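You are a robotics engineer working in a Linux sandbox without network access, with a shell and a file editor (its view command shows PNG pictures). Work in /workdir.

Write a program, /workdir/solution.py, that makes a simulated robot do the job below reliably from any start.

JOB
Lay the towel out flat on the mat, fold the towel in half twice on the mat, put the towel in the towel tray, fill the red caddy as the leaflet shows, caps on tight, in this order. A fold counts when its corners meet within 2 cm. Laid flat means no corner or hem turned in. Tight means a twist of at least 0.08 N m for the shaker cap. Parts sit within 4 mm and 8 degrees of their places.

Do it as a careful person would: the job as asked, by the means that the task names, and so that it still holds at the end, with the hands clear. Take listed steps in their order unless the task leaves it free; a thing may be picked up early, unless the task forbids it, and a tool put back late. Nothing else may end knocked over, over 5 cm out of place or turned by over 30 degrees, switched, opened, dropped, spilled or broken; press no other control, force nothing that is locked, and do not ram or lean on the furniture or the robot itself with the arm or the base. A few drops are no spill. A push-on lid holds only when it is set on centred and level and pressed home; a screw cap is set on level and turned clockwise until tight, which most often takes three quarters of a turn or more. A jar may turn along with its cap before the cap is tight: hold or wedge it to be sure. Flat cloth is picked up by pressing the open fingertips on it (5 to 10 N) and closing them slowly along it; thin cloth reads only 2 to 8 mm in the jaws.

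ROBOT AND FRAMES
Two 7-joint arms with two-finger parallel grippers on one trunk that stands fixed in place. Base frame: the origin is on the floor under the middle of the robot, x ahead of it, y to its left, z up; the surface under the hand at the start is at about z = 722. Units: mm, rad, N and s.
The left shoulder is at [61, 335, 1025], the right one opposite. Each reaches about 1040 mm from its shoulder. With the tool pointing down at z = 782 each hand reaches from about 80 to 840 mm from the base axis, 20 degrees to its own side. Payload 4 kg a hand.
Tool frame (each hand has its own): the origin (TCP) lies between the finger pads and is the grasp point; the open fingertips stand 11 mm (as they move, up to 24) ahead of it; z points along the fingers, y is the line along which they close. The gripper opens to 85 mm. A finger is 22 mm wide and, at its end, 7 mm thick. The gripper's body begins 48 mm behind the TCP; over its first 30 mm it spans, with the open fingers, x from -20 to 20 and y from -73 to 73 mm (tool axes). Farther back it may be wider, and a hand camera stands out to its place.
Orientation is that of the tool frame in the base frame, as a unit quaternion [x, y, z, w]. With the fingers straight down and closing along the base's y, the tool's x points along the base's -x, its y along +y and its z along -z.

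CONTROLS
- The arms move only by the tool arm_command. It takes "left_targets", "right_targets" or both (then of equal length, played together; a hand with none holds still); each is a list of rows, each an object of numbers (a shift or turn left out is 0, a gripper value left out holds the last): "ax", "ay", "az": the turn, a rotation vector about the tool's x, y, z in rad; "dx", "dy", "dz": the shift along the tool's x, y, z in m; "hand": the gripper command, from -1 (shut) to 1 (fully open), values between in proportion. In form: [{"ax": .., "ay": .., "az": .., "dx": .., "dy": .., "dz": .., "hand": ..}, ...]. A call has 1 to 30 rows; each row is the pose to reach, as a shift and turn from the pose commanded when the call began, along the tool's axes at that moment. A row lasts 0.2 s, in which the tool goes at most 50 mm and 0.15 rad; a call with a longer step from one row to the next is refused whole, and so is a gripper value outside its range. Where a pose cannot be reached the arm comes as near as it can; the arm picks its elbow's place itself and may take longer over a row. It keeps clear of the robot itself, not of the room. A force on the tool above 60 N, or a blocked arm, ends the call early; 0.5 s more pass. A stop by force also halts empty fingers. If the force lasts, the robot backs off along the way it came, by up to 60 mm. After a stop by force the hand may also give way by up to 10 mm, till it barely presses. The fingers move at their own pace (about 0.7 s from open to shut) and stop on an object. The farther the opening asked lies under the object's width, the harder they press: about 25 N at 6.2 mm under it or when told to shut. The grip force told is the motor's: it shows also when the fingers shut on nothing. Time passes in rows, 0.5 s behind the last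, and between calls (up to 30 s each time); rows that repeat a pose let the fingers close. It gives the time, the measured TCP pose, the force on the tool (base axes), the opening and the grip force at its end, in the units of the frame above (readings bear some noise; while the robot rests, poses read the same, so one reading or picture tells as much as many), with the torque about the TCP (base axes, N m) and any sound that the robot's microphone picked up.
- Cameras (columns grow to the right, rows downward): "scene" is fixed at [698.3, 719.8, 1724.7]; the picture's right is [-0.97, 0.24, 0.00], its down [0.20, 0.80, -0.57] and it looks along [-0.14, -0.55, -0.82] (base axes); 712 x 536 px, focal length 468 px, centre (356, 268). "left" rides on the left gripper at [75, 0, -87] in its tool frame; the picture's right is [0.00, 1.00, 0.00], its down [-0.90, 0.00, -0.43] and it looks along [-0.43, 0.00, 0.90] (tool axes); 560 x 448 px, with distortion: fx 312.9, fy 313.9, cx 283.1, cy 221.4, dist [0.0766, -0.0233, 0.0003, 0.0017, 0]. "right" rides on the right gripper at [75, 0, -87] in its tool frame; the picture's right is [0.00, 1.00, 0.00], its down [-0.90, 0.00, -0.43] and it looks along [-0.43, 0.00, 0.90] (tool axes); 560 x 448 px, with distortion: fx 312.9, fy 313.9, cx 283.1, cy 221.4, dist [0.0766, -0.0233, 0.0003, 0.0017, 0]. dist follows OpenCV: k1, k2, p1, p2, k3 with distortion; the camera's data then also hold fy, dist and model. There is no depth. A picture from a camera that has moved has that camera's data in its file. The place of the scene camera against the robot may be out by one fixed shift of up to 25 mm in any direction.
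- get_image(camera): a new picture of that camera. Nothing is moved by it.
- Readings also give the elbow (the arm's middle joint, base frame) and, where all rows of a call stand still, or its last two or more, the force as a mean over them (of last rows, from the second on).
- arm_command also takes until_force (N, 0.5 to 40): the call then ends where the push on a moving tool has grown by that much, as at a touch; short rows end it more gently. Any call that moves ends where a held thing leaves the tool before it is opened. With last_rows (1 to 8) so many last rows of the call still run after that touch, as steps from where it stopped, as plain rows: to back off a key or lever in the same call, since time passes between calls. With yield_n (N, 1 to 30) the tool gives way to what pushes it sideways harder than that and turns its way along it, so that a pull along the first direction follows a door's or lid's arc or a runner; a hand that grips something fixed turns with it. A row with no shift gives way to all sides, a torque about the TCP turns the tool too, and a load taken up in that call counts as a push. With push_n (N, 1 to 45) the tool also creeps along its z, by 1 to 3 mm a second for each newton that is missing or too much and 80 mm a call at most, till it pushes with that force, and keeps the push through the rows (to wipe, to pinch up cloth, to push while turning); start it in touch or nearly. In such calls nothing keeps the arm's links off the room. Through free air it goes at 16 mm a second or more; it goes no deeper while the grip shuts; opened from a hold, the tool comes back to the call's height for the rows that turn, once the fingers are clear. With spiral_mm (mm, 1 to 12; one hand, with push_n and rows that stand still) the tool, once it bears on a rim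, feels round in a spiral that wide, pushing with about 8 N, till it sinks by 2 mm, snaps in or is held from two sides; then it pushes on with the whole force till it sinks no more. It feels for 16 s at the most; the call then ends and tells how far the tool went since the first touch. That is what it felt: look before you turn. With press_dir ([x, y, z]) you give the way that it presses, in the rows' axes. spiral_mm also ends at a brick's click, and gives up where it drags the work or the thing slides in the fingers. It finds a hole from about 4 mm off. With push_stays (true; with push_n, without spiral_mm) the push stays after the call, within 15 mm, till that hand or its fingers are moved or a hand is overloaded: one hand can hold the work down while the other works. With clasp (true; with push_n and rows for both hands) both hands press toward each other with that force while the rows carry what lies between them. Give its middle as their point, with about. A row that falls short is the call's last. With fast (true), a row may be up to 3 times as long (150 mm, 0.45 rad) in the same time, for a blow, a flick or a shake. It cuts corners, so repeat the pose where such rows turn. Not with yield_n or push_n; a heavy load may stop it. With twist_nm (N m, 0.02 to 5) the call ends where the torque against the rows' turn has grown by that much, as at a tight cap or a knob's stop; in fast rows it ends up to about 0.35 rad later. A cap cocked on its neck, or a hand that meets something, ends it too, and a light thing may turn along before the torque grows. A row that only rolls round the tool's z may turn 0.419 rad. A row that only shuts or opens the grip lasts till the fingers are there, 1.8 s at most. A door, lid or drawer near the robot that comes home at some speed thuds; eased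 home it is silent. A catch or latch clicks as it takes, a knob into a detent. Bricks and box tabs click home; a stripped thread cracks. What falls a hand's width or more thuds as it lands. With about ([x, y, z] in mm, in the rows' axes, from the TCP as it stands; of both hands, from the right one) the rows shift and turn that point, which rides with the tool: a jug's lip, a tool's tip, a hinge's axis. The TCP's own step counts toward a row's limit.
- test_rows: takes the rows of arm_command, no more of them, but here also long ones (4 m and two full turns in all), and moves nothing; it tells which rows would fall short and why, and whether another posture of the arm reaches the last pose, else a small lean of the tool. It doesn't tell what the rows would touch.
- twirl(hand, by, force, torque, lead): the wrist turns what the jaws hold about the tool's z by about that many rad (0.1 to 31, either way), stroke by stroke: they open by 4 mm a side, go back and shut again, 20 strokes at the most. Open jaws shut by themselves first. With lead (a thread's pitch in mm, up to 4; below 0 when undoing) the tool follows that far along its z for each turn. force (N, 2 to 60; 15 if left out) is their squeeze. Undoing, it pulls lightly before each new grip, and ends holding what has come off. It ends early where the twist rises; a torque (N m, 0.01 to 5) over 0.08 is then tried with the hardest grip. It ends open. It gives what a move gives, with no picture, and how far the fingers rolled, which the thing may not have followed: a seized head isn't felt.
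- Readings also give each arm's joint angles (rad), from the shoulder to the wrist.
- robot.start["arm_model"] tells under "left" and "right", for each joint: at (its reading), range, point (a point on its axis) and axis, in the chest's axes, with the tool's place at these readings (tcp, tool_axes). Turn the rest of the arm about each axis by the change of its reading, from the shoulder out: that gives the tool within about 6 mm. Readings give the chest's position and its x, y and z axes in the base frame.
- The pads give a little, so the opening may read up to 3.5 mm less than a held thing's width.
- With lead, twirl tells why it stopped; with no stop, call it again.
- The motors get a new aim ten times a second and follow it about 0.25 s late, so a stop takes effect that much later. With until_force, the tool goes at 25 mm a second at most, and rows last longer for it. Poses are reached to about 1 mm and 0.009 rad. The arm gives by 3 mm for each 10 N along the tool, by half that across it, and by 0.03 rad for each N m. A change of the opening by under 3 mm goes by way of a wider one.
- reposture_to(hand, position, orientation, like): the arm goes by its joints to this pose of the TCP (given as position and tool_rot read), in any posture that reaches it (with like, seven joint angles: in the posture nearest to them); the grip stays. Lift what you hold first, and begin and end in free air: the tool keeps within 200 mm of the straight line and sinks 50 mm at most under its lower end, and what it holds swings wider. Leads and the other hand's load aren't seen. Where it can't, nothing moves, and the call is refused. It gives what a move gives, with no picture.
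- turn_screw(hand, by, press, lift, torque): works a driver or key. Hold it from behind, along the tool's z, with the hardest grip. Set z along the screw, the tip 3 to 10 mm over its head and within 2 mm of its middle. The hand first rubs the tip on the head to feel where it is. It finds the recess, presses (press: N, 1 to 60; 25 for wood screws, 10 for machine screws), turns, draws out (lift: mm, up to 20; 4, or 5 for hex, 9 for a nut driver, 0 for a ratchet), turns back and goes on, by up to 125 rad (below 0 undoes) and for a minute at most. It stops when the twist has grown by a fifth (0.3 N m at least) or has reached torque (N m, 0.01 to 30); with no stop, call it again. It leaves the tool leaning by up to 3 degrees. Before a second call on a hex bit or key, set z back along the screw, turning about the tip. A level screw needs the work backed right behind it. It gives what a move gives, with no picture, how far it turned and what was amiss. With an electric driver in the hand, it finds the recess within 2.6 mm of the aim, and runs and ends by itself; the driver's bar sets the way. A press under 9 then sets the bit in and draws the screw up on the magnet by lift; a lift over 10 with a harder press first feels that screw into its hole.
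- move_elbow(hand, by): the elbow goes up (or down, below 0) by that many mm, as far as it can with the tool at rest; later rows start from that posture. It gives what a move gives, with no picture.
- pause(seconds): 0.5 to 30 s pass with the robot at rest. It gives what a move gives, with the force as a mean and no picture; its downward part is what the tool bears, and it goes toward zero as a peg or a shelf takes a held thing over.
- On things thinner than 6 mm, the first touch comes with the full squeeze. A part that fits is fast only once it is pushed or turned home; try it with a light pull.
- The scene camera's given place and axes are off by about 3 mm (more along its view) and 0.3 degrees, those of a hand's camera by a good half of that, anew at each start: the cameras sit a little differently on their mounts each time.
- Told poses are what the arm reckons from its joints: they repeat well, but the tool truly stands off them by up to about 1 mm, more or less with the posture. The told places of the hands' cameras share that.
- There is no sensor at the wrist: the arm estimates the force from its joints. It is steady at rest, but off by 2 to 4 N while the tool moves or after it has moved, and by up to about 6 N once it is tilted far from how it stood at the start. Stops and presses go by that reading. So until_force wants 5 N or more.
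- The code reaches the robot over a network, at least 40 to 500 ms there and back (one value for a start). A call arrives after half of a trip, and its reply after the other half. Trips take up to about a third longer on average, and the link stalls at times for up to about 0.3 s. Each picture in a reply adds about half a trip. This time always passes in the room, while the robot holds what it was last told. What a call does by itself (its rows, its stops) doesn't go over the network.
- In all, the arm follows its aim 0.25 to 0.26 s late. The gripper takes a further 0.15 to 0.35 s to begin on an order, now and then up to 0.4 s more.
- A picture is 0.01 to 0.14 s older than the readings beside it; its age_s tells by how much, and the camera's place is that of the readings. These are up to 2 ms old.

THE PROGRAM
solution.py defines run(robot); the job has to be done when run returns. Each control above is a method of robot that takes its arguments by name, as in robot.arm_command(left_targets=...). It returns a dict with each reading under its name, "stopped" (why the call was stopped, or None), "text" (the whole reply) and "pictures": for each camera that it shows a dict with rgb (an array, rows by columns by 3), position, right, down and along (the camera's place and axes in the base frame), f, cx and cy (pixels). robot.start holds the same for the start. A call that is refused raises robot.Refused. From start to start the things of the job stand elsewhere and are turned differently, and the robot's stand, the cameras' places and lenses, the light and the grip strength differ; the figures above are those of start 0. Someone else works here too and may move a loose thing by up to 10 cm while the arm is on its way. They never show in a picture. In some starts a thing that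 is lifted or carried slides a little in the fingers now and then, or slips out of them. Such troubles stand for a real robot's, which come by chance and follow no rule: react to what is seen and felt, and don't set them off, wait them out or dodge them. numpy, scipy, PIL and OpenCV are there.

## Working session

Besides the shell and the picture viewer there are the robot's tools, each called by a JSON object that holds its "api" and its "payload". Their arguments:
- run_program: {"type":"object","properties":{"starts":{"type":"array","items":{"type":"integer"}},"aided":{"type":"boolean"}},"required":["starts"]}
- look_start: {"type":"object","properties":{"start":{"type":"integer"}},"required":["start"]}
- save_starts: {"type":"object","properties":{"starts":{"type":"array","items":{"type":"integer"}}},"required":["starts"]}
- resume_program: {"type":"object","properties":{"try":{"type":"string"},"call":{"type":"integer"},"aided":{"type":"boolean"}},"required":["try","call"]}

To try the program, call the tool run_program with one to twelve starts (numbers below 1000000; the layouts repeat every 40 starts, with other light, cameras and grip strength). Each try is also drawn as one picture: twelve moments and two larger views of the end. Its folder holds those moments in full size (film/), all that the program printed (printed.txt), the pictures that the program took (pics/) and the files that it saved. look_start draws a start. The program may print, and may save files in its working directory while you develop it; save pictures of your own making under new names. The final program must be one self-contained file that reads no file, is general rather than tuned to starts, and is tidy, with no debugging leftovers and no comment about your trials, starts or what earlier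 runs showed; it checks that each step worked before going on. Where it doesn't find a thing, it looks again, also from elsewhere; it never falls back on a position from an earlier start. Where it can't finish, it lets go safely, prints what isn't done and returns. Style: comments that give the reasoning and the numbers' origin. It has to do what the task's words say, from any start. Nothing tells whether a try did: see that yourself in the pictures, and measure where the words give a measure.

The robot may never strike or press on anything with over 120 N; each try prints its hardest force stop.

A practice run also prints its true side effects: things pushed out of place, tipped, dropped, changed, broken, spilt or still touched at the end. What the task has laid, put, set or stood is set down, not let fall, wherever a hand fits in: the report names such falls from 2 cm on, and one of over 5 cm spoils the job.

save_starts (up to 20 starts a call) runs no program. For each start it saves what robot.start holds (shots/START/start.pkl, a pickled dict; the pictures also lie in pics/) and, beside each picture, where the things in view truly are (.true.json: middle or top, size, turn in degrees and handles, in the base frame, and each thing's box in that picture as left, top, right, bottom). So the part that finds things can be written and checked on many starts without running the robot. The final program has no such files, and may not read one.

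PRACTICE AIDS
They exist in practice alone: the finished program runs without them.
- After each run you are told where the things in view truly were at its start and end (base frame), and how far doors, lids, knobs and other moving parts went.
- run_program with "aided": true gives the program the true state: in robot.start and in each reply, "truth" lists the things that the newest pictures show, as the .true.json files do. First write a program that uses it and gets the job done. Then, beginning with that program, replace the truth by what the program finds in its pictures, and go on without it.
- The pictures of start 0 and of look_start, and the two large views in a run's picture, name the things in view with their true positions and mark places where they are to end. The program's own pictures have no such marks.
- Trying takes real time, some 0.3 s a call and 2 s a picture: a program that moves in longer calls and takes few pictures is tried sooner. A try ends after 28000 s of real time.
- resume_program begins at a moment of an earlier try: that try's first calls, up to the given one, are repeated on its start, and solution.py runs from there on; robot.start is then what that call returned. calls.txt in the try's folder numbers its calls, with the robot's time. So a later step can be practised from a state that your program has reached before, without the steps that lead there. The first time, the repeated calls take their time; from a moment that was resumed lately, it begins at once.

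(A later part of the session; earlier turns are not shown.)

View /workdir/dev/a.png

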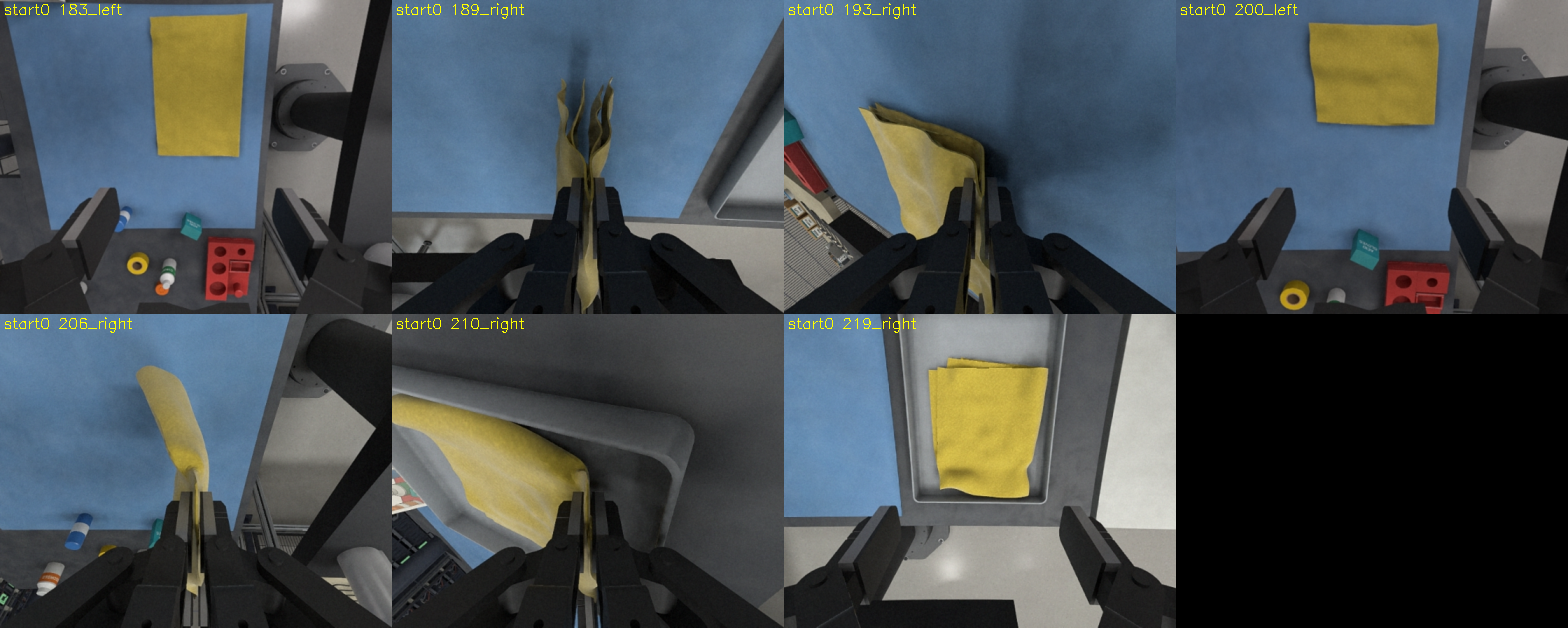

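```bash
cd /workdir && ls && wc -l src/*.py dev/*.py && cat src/a_base.py
```

```text
__pycache__
dev
pics
runs
shots
solution.py
src
start0
   306 src/a_base.py
   133 src/b_view.py
    31 src/c_table.py
   372 src/d_towel.py
   174 src/e_shapes.py
    85 src/f_caddy.py
   305 src/g_kit.py
    31 dev/base0.py
    50 dev/dbg.py
    45 dev/e1.py
    73 dev/e10.py
    37 dev/e11.py
     3 dev/e12.py
    57 dev/e2.py
    25 dev/e3.py
    12 dev/e4.py
    19 dev/e5.py
     7 dev/e6.py
    26 dev/e7.py
     7 dev/e8.py
    23 dev/e9.py
    82 dev/ec.py
    39 dev/f1.py
    31 dev/f2.py
    27 dev/kdbg.py
    34 dev/lib.py
    11 dev/mont.py
   388 dev/old_towel.py
    19 dev/show.py
    10 dev/surv.py
    16 dev/t1.py
    20 dev/t2.py
     7 dev/t3.py
    61 dev/tdbg.py
     8 dev/truth.py
  2574 total
import copy
import functools
import itertools

import numpy as np
import cv2
from scipy import ndimage
from scipy.optimize import least_squares
from scipy.spatial.transform import Rotation

HANDS = ("left", "right")
OTHER = {"left": "right", "right": "left"}
SIDE = {"left": 1.0, "right": -1.0}
UP = np.array([0.0, 0.0, 1.0])
DOWN = np.diag([-1.0, 1.0, -1.0])   # fingers down, closing along y, camera toward the robot
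MAT_Z = 722.0                       # the working surface, from the robot's description
TABLE_Z = 720.0                     # the mat is 2 mm thick
FULL_OPEN = 85.0
FINGERTIP = 24.0                    # how far the half-shut fingertips stand ahead of the TCP

# Sizes in mm, measured with the hands' cameras.
MAT_SIZE = np.array([540.0, 520.0])
TOWEL = (395.0, 295.0)
PINCH_OPENING = 50.0                # a narrower pinch doesn't raise a ridge in flat cloth
HANG_Z = 1430.0                     # hung from here by a corner, the towel leaves room for a hand below


class Failed(Exception):
    """A step could not be done; the text says which."""


def vec(*values):
    return np.array(values, float)


def norm(v):
    return float(np.linalg.norm(v))


def unit(v):
    return np.asarray(v, float) / max(norm(v), 1e-9)


def at(xy, z):
    return vec(xy[0], xy[1], z)


def heading(angle):
    return vec(np.cos(angle), np.sin(angle))


def angle_of(v):
    return float(np.arctan2(v[1], v[0]))


def left_of(v):
    return vec(-v[1], v[0])


def wrap(angle, period=2 * np.pi):
    return (angle + period / 2) % period - period / 2


def turn(rotvec):
    return Rotation.from_rotvec(rotvec).as_matrix()


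def rotvec_of(matrix):
    return Rotation.from_matrix(matrix).as_rotvec()


def tool(yaw, lean=(0.0, 0.0)):
    """Orientation with the camera on the side `yaw`, the fingers swung from straight down
    toward the level direction `lean` by that vector's length (rad)."""
    return turn([lean[1], -lean[0], 0.0]) @ turn([0.0, 0.0, yaw - np.pi]) @ DOWN


def yaw_and_lean(rot):
    """The inverse of tool()."""
    z = rot[:, 2]
    lean = unit(z[:2]) * np.arccos(np.clip(-z[2], -1.0, 1.0))
    upright = turn([lean[1], -lean[0], 0.0]).T @ rot
    return angle_of(upright[:, 0]), lean


class Kinematics:
    """One arm as shoulder ball, elbow hinge and wrist ball, built from the robot's own model."""

    def __init__(self, start, hand):
        model = start["arm_model"][hand]
        chest, axes = vec(*start["chest position"]), np.array(start["chest axes"], float).T
        self.q0 = vec(*model["at"])
        self.limits = np.array(model["range"], float)
        self.points = np.array(model["point"], float) @ axes.T + chest
        self.axes = np.array([unit(a) for a in model["axis"]]) @ axes.T
        self.tcp0 = axes @ vec(*model["tcp"]) + chest
        self.rot0 = axes @ np.array(model["tool_axes"], float).T
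        self.shoulder = self.points[1]
        self.upper = norm(self.points[3] - self.points[1])
        self.fore = norm(self.points[5] - self.points[3])
        self.hand_length = norm(self.tcp0 - self.points[5])

    def forward(self, q):
        """TCP, orientation, and the joints' points and axes at the angles q."""
        rot, shift, points, axes = np.eye(3), np.zeros(3), [], []
        steps = turn(self.axes * (q - self.q0)[:, None])
        for point, axis, step in zip(self.points, self.axes, steps):
            points.append(rot @ point + shift)
            axes.append(rot @ axis)
            shift = shift + rot @ (point - step @ point)
            rot = rot @ step
        return rot @ self.tcp0 + shift, rot @ self.rot0, np.array(points), np.array(axes)

    def wrist(self, pos, rot):
        return pos - rot[:, 2] * self.hand_length

    def azimuth(self, pos, rot):
        return angle_of(self.wrist(pos, rot) - self.shoulder)

    def elbow(self, pos, rot):
        """The elbow at its highest place for this pose; None if the wrist is out of range."""
        line = self.wrist(pos, rot) - self.shoulder
        d = norm(line)
        if not 265.0 < d < self.upper + self.fore - 8.0:
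            return None
        along = (d * d + self.upper ** 2 - self.fore ** 2) / (2 * d)
        rise = unit(UP - line * line[2] / (d * d))
        return self.shoulder + line * along / d + rise * np.sqrt(self.upper ** 2 - along ** 2)

    def wrist_angles(self, pos, rot):
        """The three wrist angles of the elbow-up posture, up to their signs; None if too far."""
        elbow = self.elbow(pos, rot)
        if elbow is None:
            return None
        fore = unit(self.wrist(pos, rot) - elbow)
        level = unit(np.cross(UP, self.wrist(pos, rot) - self.shoulder))
        hinge = unit(np.cross(fore, rot[:, 2]))
        outer = np.cross(rot[:, 2], hinge)
        return vec(np.arctan2(np.cross(level, hinge) @ fore, level @ hinge),
                   np.arccos(np.clip(fore @ rot[:, 2], -1.0, 1.0)),
                   np.arctan2(np.cross(outer, rot[:, 0]) @ rot[:, 2], outer @ rot[:, 0]))

    def reaches(self, pos, rot, margin=0.1):
        """Whether the elbow-up posture takes this pose with the wrist inside its ranges."""
        angles = self.wrist_angles(pos, rot)
        return angles is not None and bool(np.all(np.abs(angles) < self.limits[4:, 1] - margin))

    def posture(self, pos, rot):
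        """Joint angles for this pose with the elbow up and the arm not twisted."""
        elbow = self.elbow(pos, rot)

        def error(q):
            p, r, points, _ = self.forward(q)
            away = np.zeros(3) if elbow is None else (points[3] - elbow) * 0.1
            return np.r_[p - pos, 300.0 * rotvec_of(r @ rot.T), away]
        low, high = self.limits[:, 0] + 0.01, self.limits[:, 1] - 0.01
        seeds = [vec(self.azimuth(pos, rot), 0.5, 0.0, 1.5, 0.0, 1.0, roll) for roll in (0.0, -2.2, 2.2)]
        fits = [least_squares(error, np.clip(s, low, high), bounds=(low, high), max_nfev=40) for s in seeds]
        return min(fits, key=lambda fit: fit.cost).x


class Arms:
    """Moves the two hands through poses given in the base frame."""

    def __init__(self, robot):
        self.robot = robot
        self.last = robot.start
        self.kin = {h: Kinematics(robot.start, h) for h in HANDS}
        self.camera_error = {h: np.zeros(6) for h in HANDS}
        self.mount = {}     # each camera's place and axes in its tool frame, focal length, middle row
        for hand in HANDS:
            view, (pos, rot) = View(robot.start["pictures"][hand]), self.pose(hand)
            self.mount[hand] = (rot.T @ (view.origin - pos), view.axes @ rot, *view.matrix[1, 1:])

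    def pose(self, hand):
        return (vec(*self.last[hand + "_position"]),
                Rotation.from_quat(self.last[hand + "_tool_rot"]).as_matrix())

    def pos(self, hand):
        return self.pose(hand)[0]

    def width(self, hand):
        return float(self.last[hand + "_grip_width"])

    def force(self, hand):
        return vec(*self.last[hand + "_contact_force"])

    def line(self, hand, pos, rot=None, step=45.0, start=None, rows=1):
        """Poses along a straight line. The last joint has a gap in its range where the camera
        faces the shoulder, so the yaw goes the way round that does not cross it."""
        p0, r0 = start or self.pose(hand)
        rot = r0 if rot is None else rot
        pos = np.asarray(pos, float)
        (y0, l0), (y1, l1) = yaw_and_lean(r0), yaw_and_lean(rot)

        def poses(spin):
            swing = np.hypot(spin, norm(l1 - l0)) + 0.5 * min(abs(spin), norm(l1 - l0))
            n = int(max(rows, np.ceil(norm(pos - p0) / step), np.ceil(swing / 0.14)))
            return [(p0 + (pos - p0) * t, tool(y0 + spin * t, l0 + (l1 - l0) * t))
                    for t in np.arange(1, n + 1) / n]

        def crosses_gap(path):
            angles = [self.kin[hand].wrist_angles(*p) for p in [(p0, r0)] + path]
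            rolls = [a[2] for a in angles if a is not None]
            return any(abs(a - b) > np.pi and min(abs(a), abs(b)) > 2.5 for a, b in zip(rolls, rolls[1:]))
        spin = wrap(y1 - y0)
        path = poses(spin)
        if abs(spin) > 0.5 and crosses_gap(path):
            return poses(spin - np.sign(spin) * 2 * np.pi)
        return path

    def route(self, hand, stops, step=45.0):
        """Lines through several (position, orientation) stops."""
        path = []
        for pos, rot in stops:
            path += self.line(hand, pos, rot, step, path[-1] if path else None)
        return path

    def play(self, paths, grips=None, **options):
        """Runs one list of poses per hand, side by side. grips: opening in mm per hand, one value
        or one per row. Rows count from the measured pose, so that the arm's sag doesn't add up.
        Returns False if a call ended early."""
        n = max(len(p) for p in paths.values())
        for first in range(0, n, 30):
            call = {}
            for hand, path in paths.items():
                p0, r0 = self.pose(hand)
                rows = []
                for i in range(first, min(first + 30, n)):
                    pos, rot = path[min(i, len(path) - 1)]
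                    values = np.r_[r0.T @ (pos - p0) / 1000.0, rotvec_of(r0.T @ rot)]
                    row = dict(zip(("dx", "dy", "dz", "ax", "ay", "az"), values.tolist()))
                    if grips and hand in grips:
                        widths = np.atleast_1d(grips[hand])
                        width = widths[min(i, len(widths) - 1)]
                        row["hand"] = float(np.clip(2.0 * width / FULL_OPEN - 1.0, -1.0, 1.0))
                    rows.append(row)
                call[hand + "_targets"] = rows
            self.last = self.robot.arm_command(**call, **options)
            if self.last["stopped"] is not None or "out of reach" in self.last["text"]:
                return False
        return True

    def move(self, hand, pos, rot=None, grip=None, step=45.0, **options):
        return self.play({hand: self.line(hand, pos, rot, step)},
                         None if grip is None else {hand: grip}, **options)

    def move_both(self, goals, grips=None, step=45.0, **options):
        """Straight lines that begin and end together. goals: (position, orientation) per hand."""
        n = max(len(self.line(h, *g, step)) for h, g in goals.items())
        return self.play({h: self.line(h, *g, step, rows=n) for h, g in goals.items()}, grips, **options)

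    def grip(self, hands, width, **options):
        hands = [hands] if isinstance(hands, str) else hands
        return self.play({h: [self.pose(h)] for h in hands}, {h: width for h in hands}, **options)

    def pause(self, seconds=0.5):
        self.last = self.robot.pause(seconds=seconds)

    def picture(self, camera):
        return self.robot.get_image(camera=camera)["pictures"][camera]

    def look(self, hand):
        return View(self.picture(hand)).corrected(self.camera_error[hand])

    def settle_posture(self, hand):
        """Brings a hand in free air back to the elbow-up posture, if the arm has strayed from that."""
        kin, (pos, rot) = self.kin[hand], self.pose(hand)
        elbow = kin.elbow(pos, rot)
        if elbow is None or norm(elbow - vec(*self.last[hand + "_elbow"])) < 170.0:
            return
        self.reposture(hand, pos, rot)

    def reposture(self, hand, pos, rot):
        kin = self.kin[hand]
        like = kin.posture(pos, rot)
        try:
            self.last = self.robot.reposture_to(hand=hand, position=pos.tolist(), like=like.tolist(),
                                                orientation=Rotation.from_matrix(rot).as_quat().tolist())
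        except self.robot.Refused:
            return False
        return True

    def travel(self, goals, grips=None):
        """Takes hands through free air. A hand that the straight line leaves short goes by its joints."""
        if not self.move_both(goals, grips):
            for hand, (pos, rot) in goals.items():
                if not self.move(hand, pos, rot) and not self.reposture(hand, pos, rot):
                    raise Failed("the %s hand can't get to %s" % (hand, np.round(pos)))
        for hand in goals:
            self.settle_posture(hand)

    def look_pose(self, hand, point, distance, yaw=None, row=150.0):
        """The pose, as upright as the arm's reach allows, in which the hand's camera has `point`
        that far away in the middle of this picture row (the fingers hide the rows below 255)."""
        kin, (place, axes, focal, middle) = self.kin[hand], self.mount[hand]
        outward = unit((point - kin.shoulder)[:2])
        yaw = angle_of(outward) if yaw is None else yaw
        ray = unit(axes[2] + axes[1] * (row - middle) / focal)
        upright = heading(yaw) * np.arctan2(-ray[0], ray[2])
        for lean in sorted(np.arange(-0.6, 1.2, 0.05), key=abs):
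            rot = tool(yaw, upright + outward * lean)
            pos = point - rot @ (place + ray * distance)
            if kin.reaches(pos, rot):
                return pos, rot
        raise Failed("the %s camera can't be aimed at %s" % (hand, np.round(point)))
```

```bash
cd /workdir && cat src/b_view.py src/c_table.py
```

```text
class View:
    """One picture with the geometry of its camera."""

    def __init__(self, picture):
        self.rgb = np.asarray(picture["rgb"], np.float32)
        self.origin = vec(*picture["position"])
        axes = np.array([picture[k] for k in ("right", "down", "along")], float)
        u, _, vt = np.linalg.svd(axes)
        self.axes = u @ vt
        self.matrix = np.array([[picture["f"], 0.0, picture["cx"]],
                                [0.0, picture.get("fy", picture["f"]), picture["cy"]], [0.0, 0.0, 1.0]])
        self.dist = np.array(picture.get("dist", np.zeros(5)), float)
        self.height, self.width = self.rgb.shape[:2]
        self.last_row = 420.0       # below this the gripper, or what it holds, is in the way

    def corrected(self, error):
        """The same picture with the camera shifted (mm) and turned (mm at 300 mm) in its own axes."""
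        view = copy.copy(self)
        view.origin, view.axes = self.origin + error[:3] @ self.axes, turn(error[3:] / 300.0) @ self.axes
        return view

    def project(self, points):
        """Pixels of base-frame points; points behind the camera land far outside the picture."""
        local = (np.asarray(points, float) - self.origin) @ self.axes.T
        depth = np.maximum(local[..., 2], 1e-3)
        x, y = np.clip(local[..., 0] / depth, -1.6, 1.6), np.clip(local[..., 1] / depth, -1.6, 1.6)
        k1, k2, p1, p2, k3 = self.dist
        r2 = x * x + y * y
        radial = 1.0 + np.minimum(r2, 1.6) * (k1 + np.minimum(r2, 1.6) * (k2 + np.minimum(r2, 1.6) * k3))
        u = x * radial + 2 * p1 * x * y + p2 * (r2 + 2 * x * x)
        v = y * radial + p1 * (r2 + 2 * y * y) + 2 * p2 * x * y
        return np.stack([u * self.matrix[0, 0] + self.matrix[0, 2],
                         v * self.matrix[1, 1] + self.matrix[1, 2]], -1)

    def rays(self, pixels):
        pixels = np.asarray(pixels, np.float64).reshape(-1, 1, 2)
        flat = cv2.undistortPoints(pixels, self.matrix, self.dist).reshape(-1, 2)
        rays = np.c_[flat, np.ones(len(flat))] @ self.axes
        return rays / np.linalg.norm(rays, axis=1, keepdims=True)

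    def on_plane(self, pixels, z):
        rays = self.rays(pixels)
        return self.origin + rays * ((z - self.origin[2]) / np.minimum(rays[:, 2], -1e-3))[:, None]

    def colours(self):
        return colours_of(self.rgb)

    def colours_at(self, points):
        """The colour in which the picture shows each point, and whether it shows it at all."""
        pixels = self.project(points)
        seen = ~self.hidden(pixels)
        u, v = (np.where(seen, pixels[..., i] + 0.5, 0.0).astype(int) for i in (0, 1))
        return np.where(seen, self.colours[v, u], OTHER_COLOUR), seen

    def hidden(self, pixels):
        """Where a hand's camera sees nothing of the table: past its border or behind the open fingers."""
        u, v = pixels[..., 0], pixels[..., 1]
        fingers = (v > 252.0) & (np.abs(u - self.matrix[0, 2]) > 98.0)
        return (u < 2.0) | (u > self.width - 3.0) | (v < 2.0) | (v > self.last_row) | fingers


def yellowness(rgb):
    """Above 0 on yellow: red and green about equal, and both well over blue. Overexposed yellow pales."""
    r, g, b = rgb[..., 0], rgb[..., 1], rgb[..., 2]
    over_blue = 0.76 * g + 0.8 * np.maximum(g - 215.0, 0.0) - b - 4.0
    return np.minimum(np.minimum(over_blue, 3.0 * (g - 0.66 * r)), 3.0 * (1.16 * r - g))


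def contours_of(score, least=30.0):
    """Outer borders of the regions where a picture of scores is above 0, to a third of a pixel,
    the largest first."""
    fine = cv2.resize(cv2.GaussianBlur(score, (0, 0), 0.6), None, fx=3, fy=3, interpolation=cv2.INTER_LINEAR)
    found = cv2.findContours((fine > 0).astype(np.uint8), cv2.RETR_EXTERNAL, cv2.CHAIN_APPROX_NONE)[0]
    found = sorted((c for c in found if cv2.contourArea(c) > 9 * least), key=cv2.contourArea, reverse=True)
    return [(c[:, 0] - 1.0) / 3.0 for c in found]


def area_of(polygon):
    return 0.5 * float(np.sum(polygon[:, 0] * np.roll(polygon[:, 1], -1) - polygon[:, 1] * np.roll(polygon[:, 0], -1)))


def resampled(polygon, step):
    """A closed line with evenly spaced points, anticlockwise."""
    polygon = ndimage.uniform_filter1d(polygon, 3, axis=0, mode="wrap")
    closed = np.vstack([polygon, polygon[:1]])[::1 if area_of(polygon) > 0 else -1]
    along = np.r_[0.0, np.cumsum(np.linalg.norm(np.diff(closed, axis=0), axis=1))]
    marks = np.arange(0.0, along[-1], step)
    return np.stack([np.interp(marks, along, closed[:, i]) for i in (0, 1)], 1)


def tips_of(line, span, widest):
    """Indices of the outward points of an anticlockwise line whose angle, taken `span` points to
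    either side, is under `widest`."""
    before, after = np.roll(line, span, 0) - line, np.roll(line, -span, 0) - line
    angle = np.arctan2(after[:, 0] * before[:, 1] - after[:, 1] * before[:, 0], np.sum(after * before, 1))
    angle = angle % (2 * np.pi)
    return np.flatnonzero((angle < widest) & (angle == ndimage.minimum_filter1d(angle, span + 1, mode="wrap")))


def fit_line(points):
    """A point and the direction of the line through most of the points; outliers lose their weight."""
    weights = np.ones(len(points))
    for _ in range(6):
        middle = weights @ points / weights.sum()
        along = np.linalg.svd((points - middle) * np.sqrt(weights)[:, None], full_matrices=False)[2][0]
        weights = 1.0 / (1.0 + ((points - middle) @ left_of(along) / 1.5) ** 2)
    return middle, along * np.sign(along @ (points[-1] - points[0]) + 1e-9)


def crossing(a, b):
    """Where two lines, each a point and a direction, cross."""
    return a[0] + a[1] * ((b[0] - a[0]) @ left_of(b[1])) / (a[1] @ left_of(b[1]))


def carve(views, points):
    """Those points that no picture shows beside the towel and all but one show on it. Far things
    that are yellow too shift between the pictures, and so drop out."""
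    seen = np.zeros(len(points), int)
    for view in views:
        mask = cv2.dilate((yellowness(cv2.GaussianBlur(view.rgb, (0, 0), 0.8)) > 0).astype(np.uint8), np.ones((3, 3)))
        pixels = view.project(points)
        u, v = (np.clip(np.round(pixels[:, i]).astype(int), 0, n - 1) for i, n in ((0, view.width), (1, view.height)))
        on = (mask[v, u] > 0) & (np.abs(pixels - np.c_[u, v]).max(1) < 1.0)
        keep = on | view.hidden(pixels)
        points, seen = points[keep], (seen + on)[keep]
    return points[seen >= max(len(views) - 1, min(len(views), 2))]


def grid(low, high, step):
    return np.stack(np.meshgrid(*(np.arange(a, b, step) for a, b in zip(low, high)), indexing="ij"), -1).reshape(-1, len(low))


class Chart:
    """A level window on the table. x grows with the row and y with the column."""

    def __init__(self, low, high, step):
        self.low, self.step = vec(*low), step
        self.xy = np.stack(np.meshgrid(np.arange(low[0], high[0], step), np.arange(low[1], high[1], step),
                                       indexing="ij"), -1)

    def sample(self, view, image, z):
        """A picture's values on the plane at height z, and where that plane is seen."""
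        pixels = view.project(np.dstack([self.xy, np.full(self.xy.shape[:2], z)])).astype(np.float32)
        return cv2.remap(image, pixels[..., 0], pixels[..., 1], cv2.INTER_LINEAR), ~view.hidden(pixels)


def find_mat(views):
    """The middle of the blue mat. Its edges are where the share of blue drops, so things on it don't matter."""
    chart = Chart((150.0, -450.0), (1050.0, 550.0), 3.0)
    blue = np.zeros(chart.xy.shape[:2], bool)
    for view in views:
        r, b = view.rgb[..., 0], view.rgb[..., 2]
        score, seen = chart.sample(view, 0.8 * b - r - 8.0, MAT_Z)
        blue |= seen & (score > 0)
    labels, count = ndimage.label(ndimage.binary_opening(blue, iterations=3))
    if count == 0:
        return None
    blue = labels == 1 + np.argmax(np.bincount(labels.ravel())[1:])
    ends = [np.flatnonzero(blue.sum(axis) > 90.0 / chart.step)[[0, -1]] for axis in (1, 0)]
    ends = chart.low[:, None] + np.array(ends) * chart.step
    return ends.mean(1) if np.all(np.abs(ends[:, 1] - ends[:, 0] - MAT_SIZE) < 40.0) else None
```

```bash
cd /workdir && cat src/d_towel.py
```

```text
class Outline:
    """The towel's border on the mat as one picture shows it, with a point every 2 mm."""

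    def __init__(self, view, near=None, z=MAT_Z + 2.0):
        lines = [view.on_plane(c, z)[:, :2] for c in contours_of(yellowness(view.rgb), 300.0)]
        lines = [line for line in lines if abs(area_of(line)) > 6000.0
                 and (near is None or np.linalg.norm(line - near, axis=1).min() < 300.0)]
        if not lines:
            raise Failed("the towel isn't in view")
        self.points = resampled(lines[0], 2.0)
        self.cut = view.hidden(view.project(np.c_[self.points, np.full(len(self.points), z)]))
        self.area = area_of(self.points)
        self.middle = self.points.mean(0)

    def tips(self):
        return [i for i in tips_of(self.points, 12, 2.25) if not self.cut[i]]

    def stretch(self, index, first, last):
        """The points from `first` to `last` mm along the border from point `index`; below 0 goes backward."""
        steps = np.arange(first, last, 2.0 * np.sign(last)) / 2.0
        return self.points[(index + steps.astype(int)) % len(self.points)]

    def quad(self):
        """The corners, anticlockwise, at which the lines along the four sides cross."""
        marks, count = self.corners(), len(self.points)
        lines = []
        for a, b in zip(marks, np.roll(marks, -1)):
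            steps = np.arange(a + 6, a + max((b - a) % count - 6, 12)) % count
            lines.append(fit_line(self.points[steps]))
        return np.array([crossing(lines[k - 1], lines[k]) for k in range(4)])

    def corners(self):
        """Indices of the points farthest out toward the corners of the smallest enclosing rectangle,
        anticlockwise."""
        along = heading(np.radians(cv2.minAreaRect(self.points.astype(np.float32))[2]))
        ways = [heading(angle_of(along) + np.pi / 4 + k * np.pi / 2) for k in range(4)]
        return [int(np.argmax(self.points @ way)) for way in ways]


def inward(hand, lean):
    """Fingers swung toward the other arm and a little ahead, the camera outside and below."""
    way = -SIDE[hand] * 1.3
    return tool(way + np.pi, heading(way) * lean)


class Towel:
    """Spreads, folds and carries the towel with both hands."""

    def __init__(self, arms, mat):
        self.arms, self.mat = arms, mat
        # Parts may stand on the mat's left, so the towel's lane runs along the mat's right edge.
        self.lane = mat[1] - MAT_SIZE[1] / 2 + TOWEL[1] / 2 + 20.0
        self.near = mat[0] - MAT_SIZE[0] / 2 + 15.0
        self.hub = vec(590.0, self.lane)

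    def park(self, hand):
        return vec(430.0, self.lane + SIDE[hand] * 380.0, 1080.0), tool(0.0)

    def survey(self, centre, distance, hand="left", z=MAT_Z + 2.0):
        """The whole outline from above."""
        arms = self.arms
        for _ in range(3):
            arms.travel({hand: arms.look_pose(hand, at(centre, z), distance, -np.pi / 2 if hand == "left" else 0.0, 135.0),
                         OTHER[hand]: self.park(OTHER[hand])}, {h: FULL_OPEN for h in HANDS})
            outline = Outline(arms.look(hand), centre, z)
            if not outline.cut.any():
                break
            centre, distance = outline.middle, min(distance + 70.0, 640.0)
        return outline

    def holding(self, hand, tip, yaw, lean=(0.0, 0.0), way=None, room=0.0):
        """The pose with the fingertips at `tip`. The fingers lean further along `way` (else away from
        the shoulder) as far as the reach demands, also `room` mm back along them."""
        kin = self.arms.kin[hand]
        way = unit((tip - kin.shoulder)[:2]) if way is None else way
        for more in sorted(np.arange(-1.3, 1.31, 0.05), key=abs):
            rot = tool(yaw, lean + way * more)
            if all(kin.reaches(tip - rot[:, 2] * (FINGERTIP + back), rot) for back in (0.0, room)):
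                return tip - rot[:, 2] * FINGERTIP, rot
        raise Failed("the %s hand can't reach the towel at %s" % (hand, np.round(tip)))

    def pinching(self, hand, xy, yaw, splay=0.0, z=MAT_Z):
        """The pose for a pinch. The fingers lean only about the line they close along, so that both
        tips meet the mat. A leaning tip, 22 mm wide, touches with its lower edge."""
        pos, rot = self.holding(hand, at(xy, z + 2.0), yaw, heading(yaw) * splay, heading(yaw), 60.0)
        return pos + UP * 11.0 * norm(rot[:2, 2]), rot

    def pinch(self, poses, shifts=None, opening=PINCH_OPENING, push=7.0):
        """Presses open fingertips on the cloth and shuts them slowly. shifts: how a hand moves per mm
        that a finger closes. Returns whether all have cloth."""
        arms, widths = self.arms, np.r_[opening, opening, np.linspace(opening, 0.0, 6), 0.0, 0.0]
        arms.travel({h: (p - r[:, 2] * 55.0, r) for h, (p, r) in poses.items()}, {h: opening for h in poses})
        arms.move_both({h: (p + UP * 10.0, r) for h, (p, r) in poses.items()}, step=25.0)
        arms.move_both(poses, step=5.0)
        arms.play({h: [(at(p[:2] + (shifts[h] * (opening - w) / 2 if shifts else 0.0), arms.pos(h)[2]), r) for w in widths]
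                   for h, (p, r) in poses.items()}, {h: widths for h in poses}, push_n=push)
        return all(self.holds(h) for h in poses)

    def holds(self, hand):
        return self.arms.width(hand) > 0.7      # a single layer reads 1.5 mm, empty jaws 0

    def unpinch(self, shifts, slack=0.0, opening=PINCH_OPENING):
        """The pinch backward: pressing on, the fingers spread the gathered cloth again."""
        arms = self.arms
        widths = np.r_[0.0, 0.0, 0.0, np.linspace(0.0, opening + 4.0, 6), opening + 4.0, opening + 4.0]
        arms.play({h: [(arms.pos(h) + at(shift, 0.0) * w * (0.5 + slack / widths[-1]), arms.pose(h)[1]) for w in widths]
                   for h, shift in shifts.items()}, {h: widths for h in shifts}, push_n=5.0)

    def rise(self, hands, by):
        """Up, and back toward the shoulder where an outstretched arm has no room to go straight up."""
        arms, goals = self.arms, {}
        for hand in hands:
            pos, rot = arms.pose(hand)
            back = at(unit((arms.kin[hand].shoulder - pos)[:2]), 0.0)
            ends = [pos + UP * by + back * d for d in (0.0, 15.0, 30.0, 60.0, 90.0)]
            goals[hand] = (next((p for p in ends if arms.kin[hand].reaches(p, rot)), ends[-1]), rot)
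        arms.move_both(goals)

    def tip(self, hand):
        pos, rot = self.arms.pose(hand)
        return pos + rot[:, 2] * FINGERTIP

    def sweep(self, stations, step=35.0):
        """The hands through stations (each a pose per hand) without a halt, in step."""
        arms, paths = self.arms, {h: [] for h in stations[0]}
        for station in stations:
            starts = {h: path[-1] if path else arms.pose(h) for h, path in paths.items()}
            rows = max(len(arms.line(h, *station[h], step, starts[h])) for h in paths)
            for h in paths:
                paths[h] += arms.line(h, *station[h], step, starts[h], rows)
        return arms.play(paths)

    # From a heap to a towel held by two opposite corners.

    def lift_heap(self, outline):
        """The left hand takes the heap near its rim, since a towel hung by its rim has one clearly
        lowest corner."""
        arms, kin = self.arms, self.arms.kin["left"]
        inner = np.array([p + left_of(unit(q - p)) * 22.0 for p, q in
                          zip(outline.points, np.roll(outline.points, -4, 0))])
        polygon = outline.points.astype(np.float32)
        inner = inner[[cv2.pointPolygonTest(polygon, tuple(map(float, p)), True) > 19.0 for p in inner]]
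        xy = min(inner, key=lambda p: norm(p - kin.shoulder[:2]) + 0.7 * abs(p[1] - outline.middle[1]))
        out = unit(xy - kin.shoulder[:2])
        pos, rot = self.pinching("left", xy, angle_of(out))
        arms.travel({"left": (pos - rot[:, 2] * 130.0, rot)}, {"left": 60.0})
        if not self.pinch({"left": (pos, rot)}, opening=60.0):
            return False
        middle = (xy + outline.middle) / 2
        self.sweep([{"left": self.holding("left", at(p, z), angle_of(out))} for p, z in
                    ((xy, 830.0), (middle, 980.0), ((middle + self.hub) / 2, 1180.0))])
        arms.travel({"left": (at(self.hub, HANG_Z), inward("left", 1.2))})
        return self.holds("left")

    def lowest_point(self, views):
        """The towel's point that is lowest as seen from the line between the cameras: all pictures
        show that same point, so its place is sharp."""
        origin = views[0].origin
        level = at(unit(self.hub - origin[:2]), 0.0)
        elevation = lambda p: (p[:, 2] - origin[2]) / ((p - origin) @ level)
        points = carve(views, grid(at(self.hub - 150.0, HANG_Z - 540.0), at(self.hub + 150.0, HANG_Z - 100.0), 4.0))
        if len(points) < 200:
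            return None
        # Specks that hang free of the towel aren't part of it.
        cells = np.round((points - points.min(0)) / 4.0).astype(int)
        solid = np.zeros(cells.max(0) + 1, bool)
        solid[tuple(cells.T)] = True
        labels = ndimage.label(ndimage.binary_dilation(solid), np.ones((3, 3, 3)))[0][tuple(cells.T)]
        points = points[labels == np.argmax(np.bincount(labels))]
        rough = points[np.argmin(elevation(points))]
        points = carve(views, grid(rough - 21.0, rough + 21.0, 1.5))
        points = points[elevation(points) < elevation(points).min() + 0.008]
        return np.median(points, axis=0)

    def lowest_corner(self, taker, guess):
        """Three pictures from side by side, with the camera a little under the corner."""
        arms, rot = self.arms, inward(taker, 1.5)
        camera_z = guess - 12.0
        for _ in range(3):
            views = []
            for side in (0.0, -70.0, 70.0):
                pos = at(self.hub, camera_z + 69.0) - rot[:, 2] * 190.0 + rot[:, 1] * side
                arms.travel({taker: (pos, rot)}, {taker: FULL_OPEN})
                views.append(arms.look(taker))
            tip = self.lowest_point(views)
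            if tip is None:
                return None
            if -30.0 < tip[2] - camera_z < 45.0:
                break
            camera_z = max(tip[2] - (20.0 if tip[2] > camera_z else 40.0), 900.0)
        return tip

    def take_lowest_corner(self, taker, guess):
        arms = self.arms
        for attempt in range(3):
            tip = self.lowest_corner(taker, guess)
            if tip is None:
                return False
            guess = tip[2]
            rot = inward(taker, 1.5)
            goal = tip + UP * (14.0 + 4.0 * attempt) + rot[:, 2] * 3.0
            arms.play({taker: arms.route(taker, [(goal - rot[:, 2] * 100.0, rot), (goal, rot)], 30.0)})
            arms.grip(taker, 0.0)
            if self.holds(taker):
                return True
            arms.move(taker, goal - rot[:, 2] * 100.0, grip=FULL_OPEN)
        return False

    def find_diagonal(self, holder):
        """Hand over hand to the lowest corner, till the hands hold opposite corners. Those are 500 mm
        apart and the long edge is only 400, so the taut length tells. Returns it, or None."""
        arms, guess = self.arms, HANG_Z - 335.0

        def level(width):
            return {h: (at(self.hub + vec(-40.0, SIDE[h] * width / 2), 1220.0), inward(h, 0.8)) for h in HANDS}
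        for _ in range(6):
            taker = OTHER[holder]
            if not self.take_lowest_corner(taker, guess) or not self.holds(holder):
                return None
            apart = norm(arms.pos("left") - arms.pos("right"))
            # Level first, so that an end which is let go doesn't fall over the other hand.
            arms.move_both(level(max(apart - 15.0, 160.0)))
            if apart > 365.0:
                width = self.tauten(level, 520.0)
                if all(self.holds(h) for h in HANDS) and width > 440.0:
                    return width
            if not self.holds(taker):
                taker, holder = holder, taker
            arms.move_both(level(max(0.6 * apart, 160.0)))
            arms.grip(holder, 60.0)
            arms.travel({holder: (at(self.hub + vec(-60.0, SIDE[holder] * 280.0), 1120.0), inward(holder, 1.2)),
                         taker: (at(self.hub, HANG_Z), inward(taker, 1.2))})
            holder, guess = taker, HANG_Z - 418.0
            if not self.holds(holder):
                return None
        return None

    def tauten(self, poses, most):
        """Moves the hands apart till the cloth pulls; poses(width) gives their poses. Returns a
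        width just short of that."""
        self.arms.move_both(poses(most), step=7.0, until_force=6.0)
        return norm(self.arms.pos("left") - self.arms.pos("right")) - 7.0

    def change_to_edge(self, width):
        """Held by its diagonal, the towel hangs as two triangles. Their tips are drawn out on the
        mat, and the right hand changes to the one that shares a short edge with the left hand's corner."""
        arms = self.arms
        y, x = self.lane - 20.0, max(self.mat[0] - 200.0, 380.0)

        def held(x, left, right):
            return {h: (vec(x, y + SIDE[h] * width / 2, z), inward(h, 0.5)) for h, z in zip(HANDS, (left, right))}
        self.sweep([held(x + 250.0, 1000.0, 1000.0)], 45.0)
        self.sweep([held(x + 215.0, 945.0, 945.0), held(x + 60.0, 850.0, 830.0), held(x, 840.0, 795.0)], 30.0)
        if not all(self.holds(h) for h in HANDS):
            return False
        arms.grip("right", 50.0)
        self.rise(["right"], 130.0)
        # In a 295 x 395 mm towel that corner lies 177 mm along the diagonal and 236 mm off it.
        expected = vec(x + 160.0, y + width / 2 - 165.0)
        arms.travel({"right": arms.look_pose("right", at(expected, MAT_Z), 300.0, 0.5)}, {"right": FULL_OPEN})
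        outline = Outline(arms.look("right"), expected)
        tips = [i for i in outline.tips() if norm(outline.points[i] - expected) < 110.0]
        if not tips:
            return False
        index = max(tips, key=lambda i: outline.points[i] @ vec(0.85, 0.5))
        along = fit_line(outline.stretch(index, 10.0, 70.0))[1]
        pose, shift = self.corner_grasp("right", outline.points[index], along, left_of(along), 1.0)
        if not self.pinch({"right": pose}, {"right": shift}):
            return False
        arms.move("right", (arms.pos("right") + arms.pos("left")) / 2 + vec(40.0, -70.0, 60.0))
        return True

    def corner_frame(self, along, inside):
        """The way in which the fingers close at a corner."""
        return along * np.cos(self.phi) + inside * np.sin(self.phi)

    def corner_yaw(self, hand, way):
        across = left_of(self.corner_frame(vec(0.0, -SIDE[hand]), vec(-way, 0.0)))
        return angle_of(across * np.sign(across @ vec(1.0, -0.3)))

    def corner_grasp(self, hand, tip, along, inside, way):
        """A pinch beside a corner. The inner finger stays put while the outer one gathers the corner,
        so the edge between the hands isn't strained."""
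        close = self.corner_frame(along, inside)
        xy = tip + (along + inside) * 13.0 + close * (PINCH_OPENING / 2 - 4.0)
        return self.pinching(hand, xy, self.corner_yaw(hand, way) + angle_of(along * -SIDE[hand]) - np.pi / 2), close

    # Laying it flat.

    def draw_flat(self, way, width, clamped=()):
        """Hangs the towel by the held short edge and draws it over the mat, away from the robot
        (way 1) or toward it (-1): the held edge leads, and the drag straightens the rest."""
        arms = self.arms
        yaws = {h: 1.4 if h in clamped else self.corner_yaw(h, way) for h in HANDS}
        out = {h: -self.corner_frame(vec(0.0, -SIDE[h]), vec(-way, 0.0)) for h in HANDS}

        def held(x, z, width, over=0.0):
            tips = {h: at(vec(x, self.lane + SIDE[h] * width / 2) + out[h] * over, MAT_Z + z) for h in HANDS}
            return {h: self.holding(h, tips[h], yaws[h], vec(0.3, 0.0)) if z > 100.0 else
                    self.holding(h, tips[h], yaws[h], way=None if h in clamped else heading(yaws[h])) for h in HANDS}
        inset = 13.0 + 46.0 * np.sin(self.phi)
        end = self.near + (TOWEL[0] - inset if way > 0 else inset)
        end = max(end, 700.0 if way > 0 else 330.0)     # the drag must keep clear of the trunk
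        middle, hang = float(np.clip(end - way * 400.0, 380.0, 620.0)), TOWEL[0] + 13.0 - inset
        self.sweep([held(middle, 250.0, width - 12.0), held(middle, hang + 35.0, width - 12.0)], 45.0)
        width = self.tauten(lambda w: held(middle, hang + 35.0, w), 320.0)
        if not all(self.holds(h) for h in HANDS):
            return False
        self.hook("hang", width)
        land = end - way * self.drag
        self.sweep([held(land - way * (hang + 60.0 - self.drag), hang + 5.0, width)], 30.0)
        self.sweep([held(land - way * (hang - 5.0 - self.drag), hang - 90.0, width), held(land - way * 70.0, 55.0, width),
                    held(land, 26.0, width)], 30.0)
        self.sweep([held(land, 13.0, width, -0.4 * self.sweep_in), held(land, 3.0, width, -self.sweep_in)], 8.0)
        self.hook("landed", width)
        for hand in clamped:
            arms.grip(hand, 50.0)
        free = [h for h in HANDS if h not in clamped]
        self.unpinch({h: out[h] for h in free}, self.sweep_in + 3.0)
        if self.drag:
            arms.play({h: arms.line(h, arms.pos(h) + vec(way * self.drag, 0.0, 0.0), step=20.0) for h in free}, push_n=5.0)
        self.rise(HANDS, 110.0)
        return True

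    def take_edge(self, right, left, way):
        """Pinches both corners of a short edge."""
        along = unit(left - right)
        inside = left_of(along) * way
        grasps = {"right": self.corner_grasp("right", right, along, inside, way),
                  "left": self.corner_grasp("left", left, -along, inside, way)}
        if not self.pinch({h: g[0] for h, g in grasps.items()}, {h: g[1] for h, g in grasps.items()}):
            return False
        self.rise(HANDS, 120.0)
        return True

    # Folding.

    def lift_middle(self, ends, opening, inset, splay, push):
        """Each hand pinches one end of the fold line, which raises that as a ridge. Lifted, the two
        halves hang side by side and their corners meet by themselves."""
        out = {h: unit(ends[h] - ends[OTHER[h]]) for h in HANDS}
        return self.pinch({h: self.pinching(h, ends[h] - out[h] * inset, angle_of(out[h]), -splay) for h in HANDS},
                          opening=opening, push=push)

    def lay_down(self, end, way, hang, lean, splay, floor=MAT_Z, drag=45.0, clear=0.0):
        """Lifts the held edge till the towel hangs `hang` mm long, and lays it down traveling along
        `way`, so that the middle between the fingertips ends at `end`."""
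        arms = self.arms
        centre = (self.tip("left") + self.tip("right"))[:2] / 2
        half = self.tip("left")[:2] - centre
        spin = wrap(angle_of(left_of(way)) - angle_of(half), np.pi)

        def station(xy, z, share=1.0, tilt=0.0):
            out = {h: heading(angle_of(half) + spin * share) * SIDE[h] for h in HANDS}
            return {h: self.holding(h, at(xy + out[h] * norm(half), z), angle_of(out[h]), -out[h] * splay - way * tilt) for h in HANDS}
        top = floor + hang + 10.0
        self.sweep([station(centre, top + 10.0 + clear, 0.0)], 30.0)
        self.hook("hanging", 0)
        first = end - way * (hang + drag)
        self.sweep([station((centre + first) / 2, top + 30.0 + clear, 0.5), station(first, top + 15.0 + clear)], 30.0)
        self.sweep([station(first + way * 10.0, top - 10.0), station(first + way * (drag + 5.0), top - 55.0, tilt=0.3 * lean),
                    station(end - way * 55.0, floor + 45.0, tilt=0.8 * lean), station(end, floor + 14.0, tilt=lean)], 25.0)
        self.hook("laid", 0)

    def release(self, way, opening=26.0):
        """Opens a little and backs off along the fingers, so that the fold slides off them."""
        arms = self.arms
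        arms.grip(HANDS, opening)
        arms.move_both({h: (arms.pos(h) - arms.pose(h)[1][:, 2] * 30.0 + at(way * 20.0, 10.0), arms.pose(h)[1]) for h in HANDS}, step=20.0)
        self.rise(HANDS, 80.0)
```

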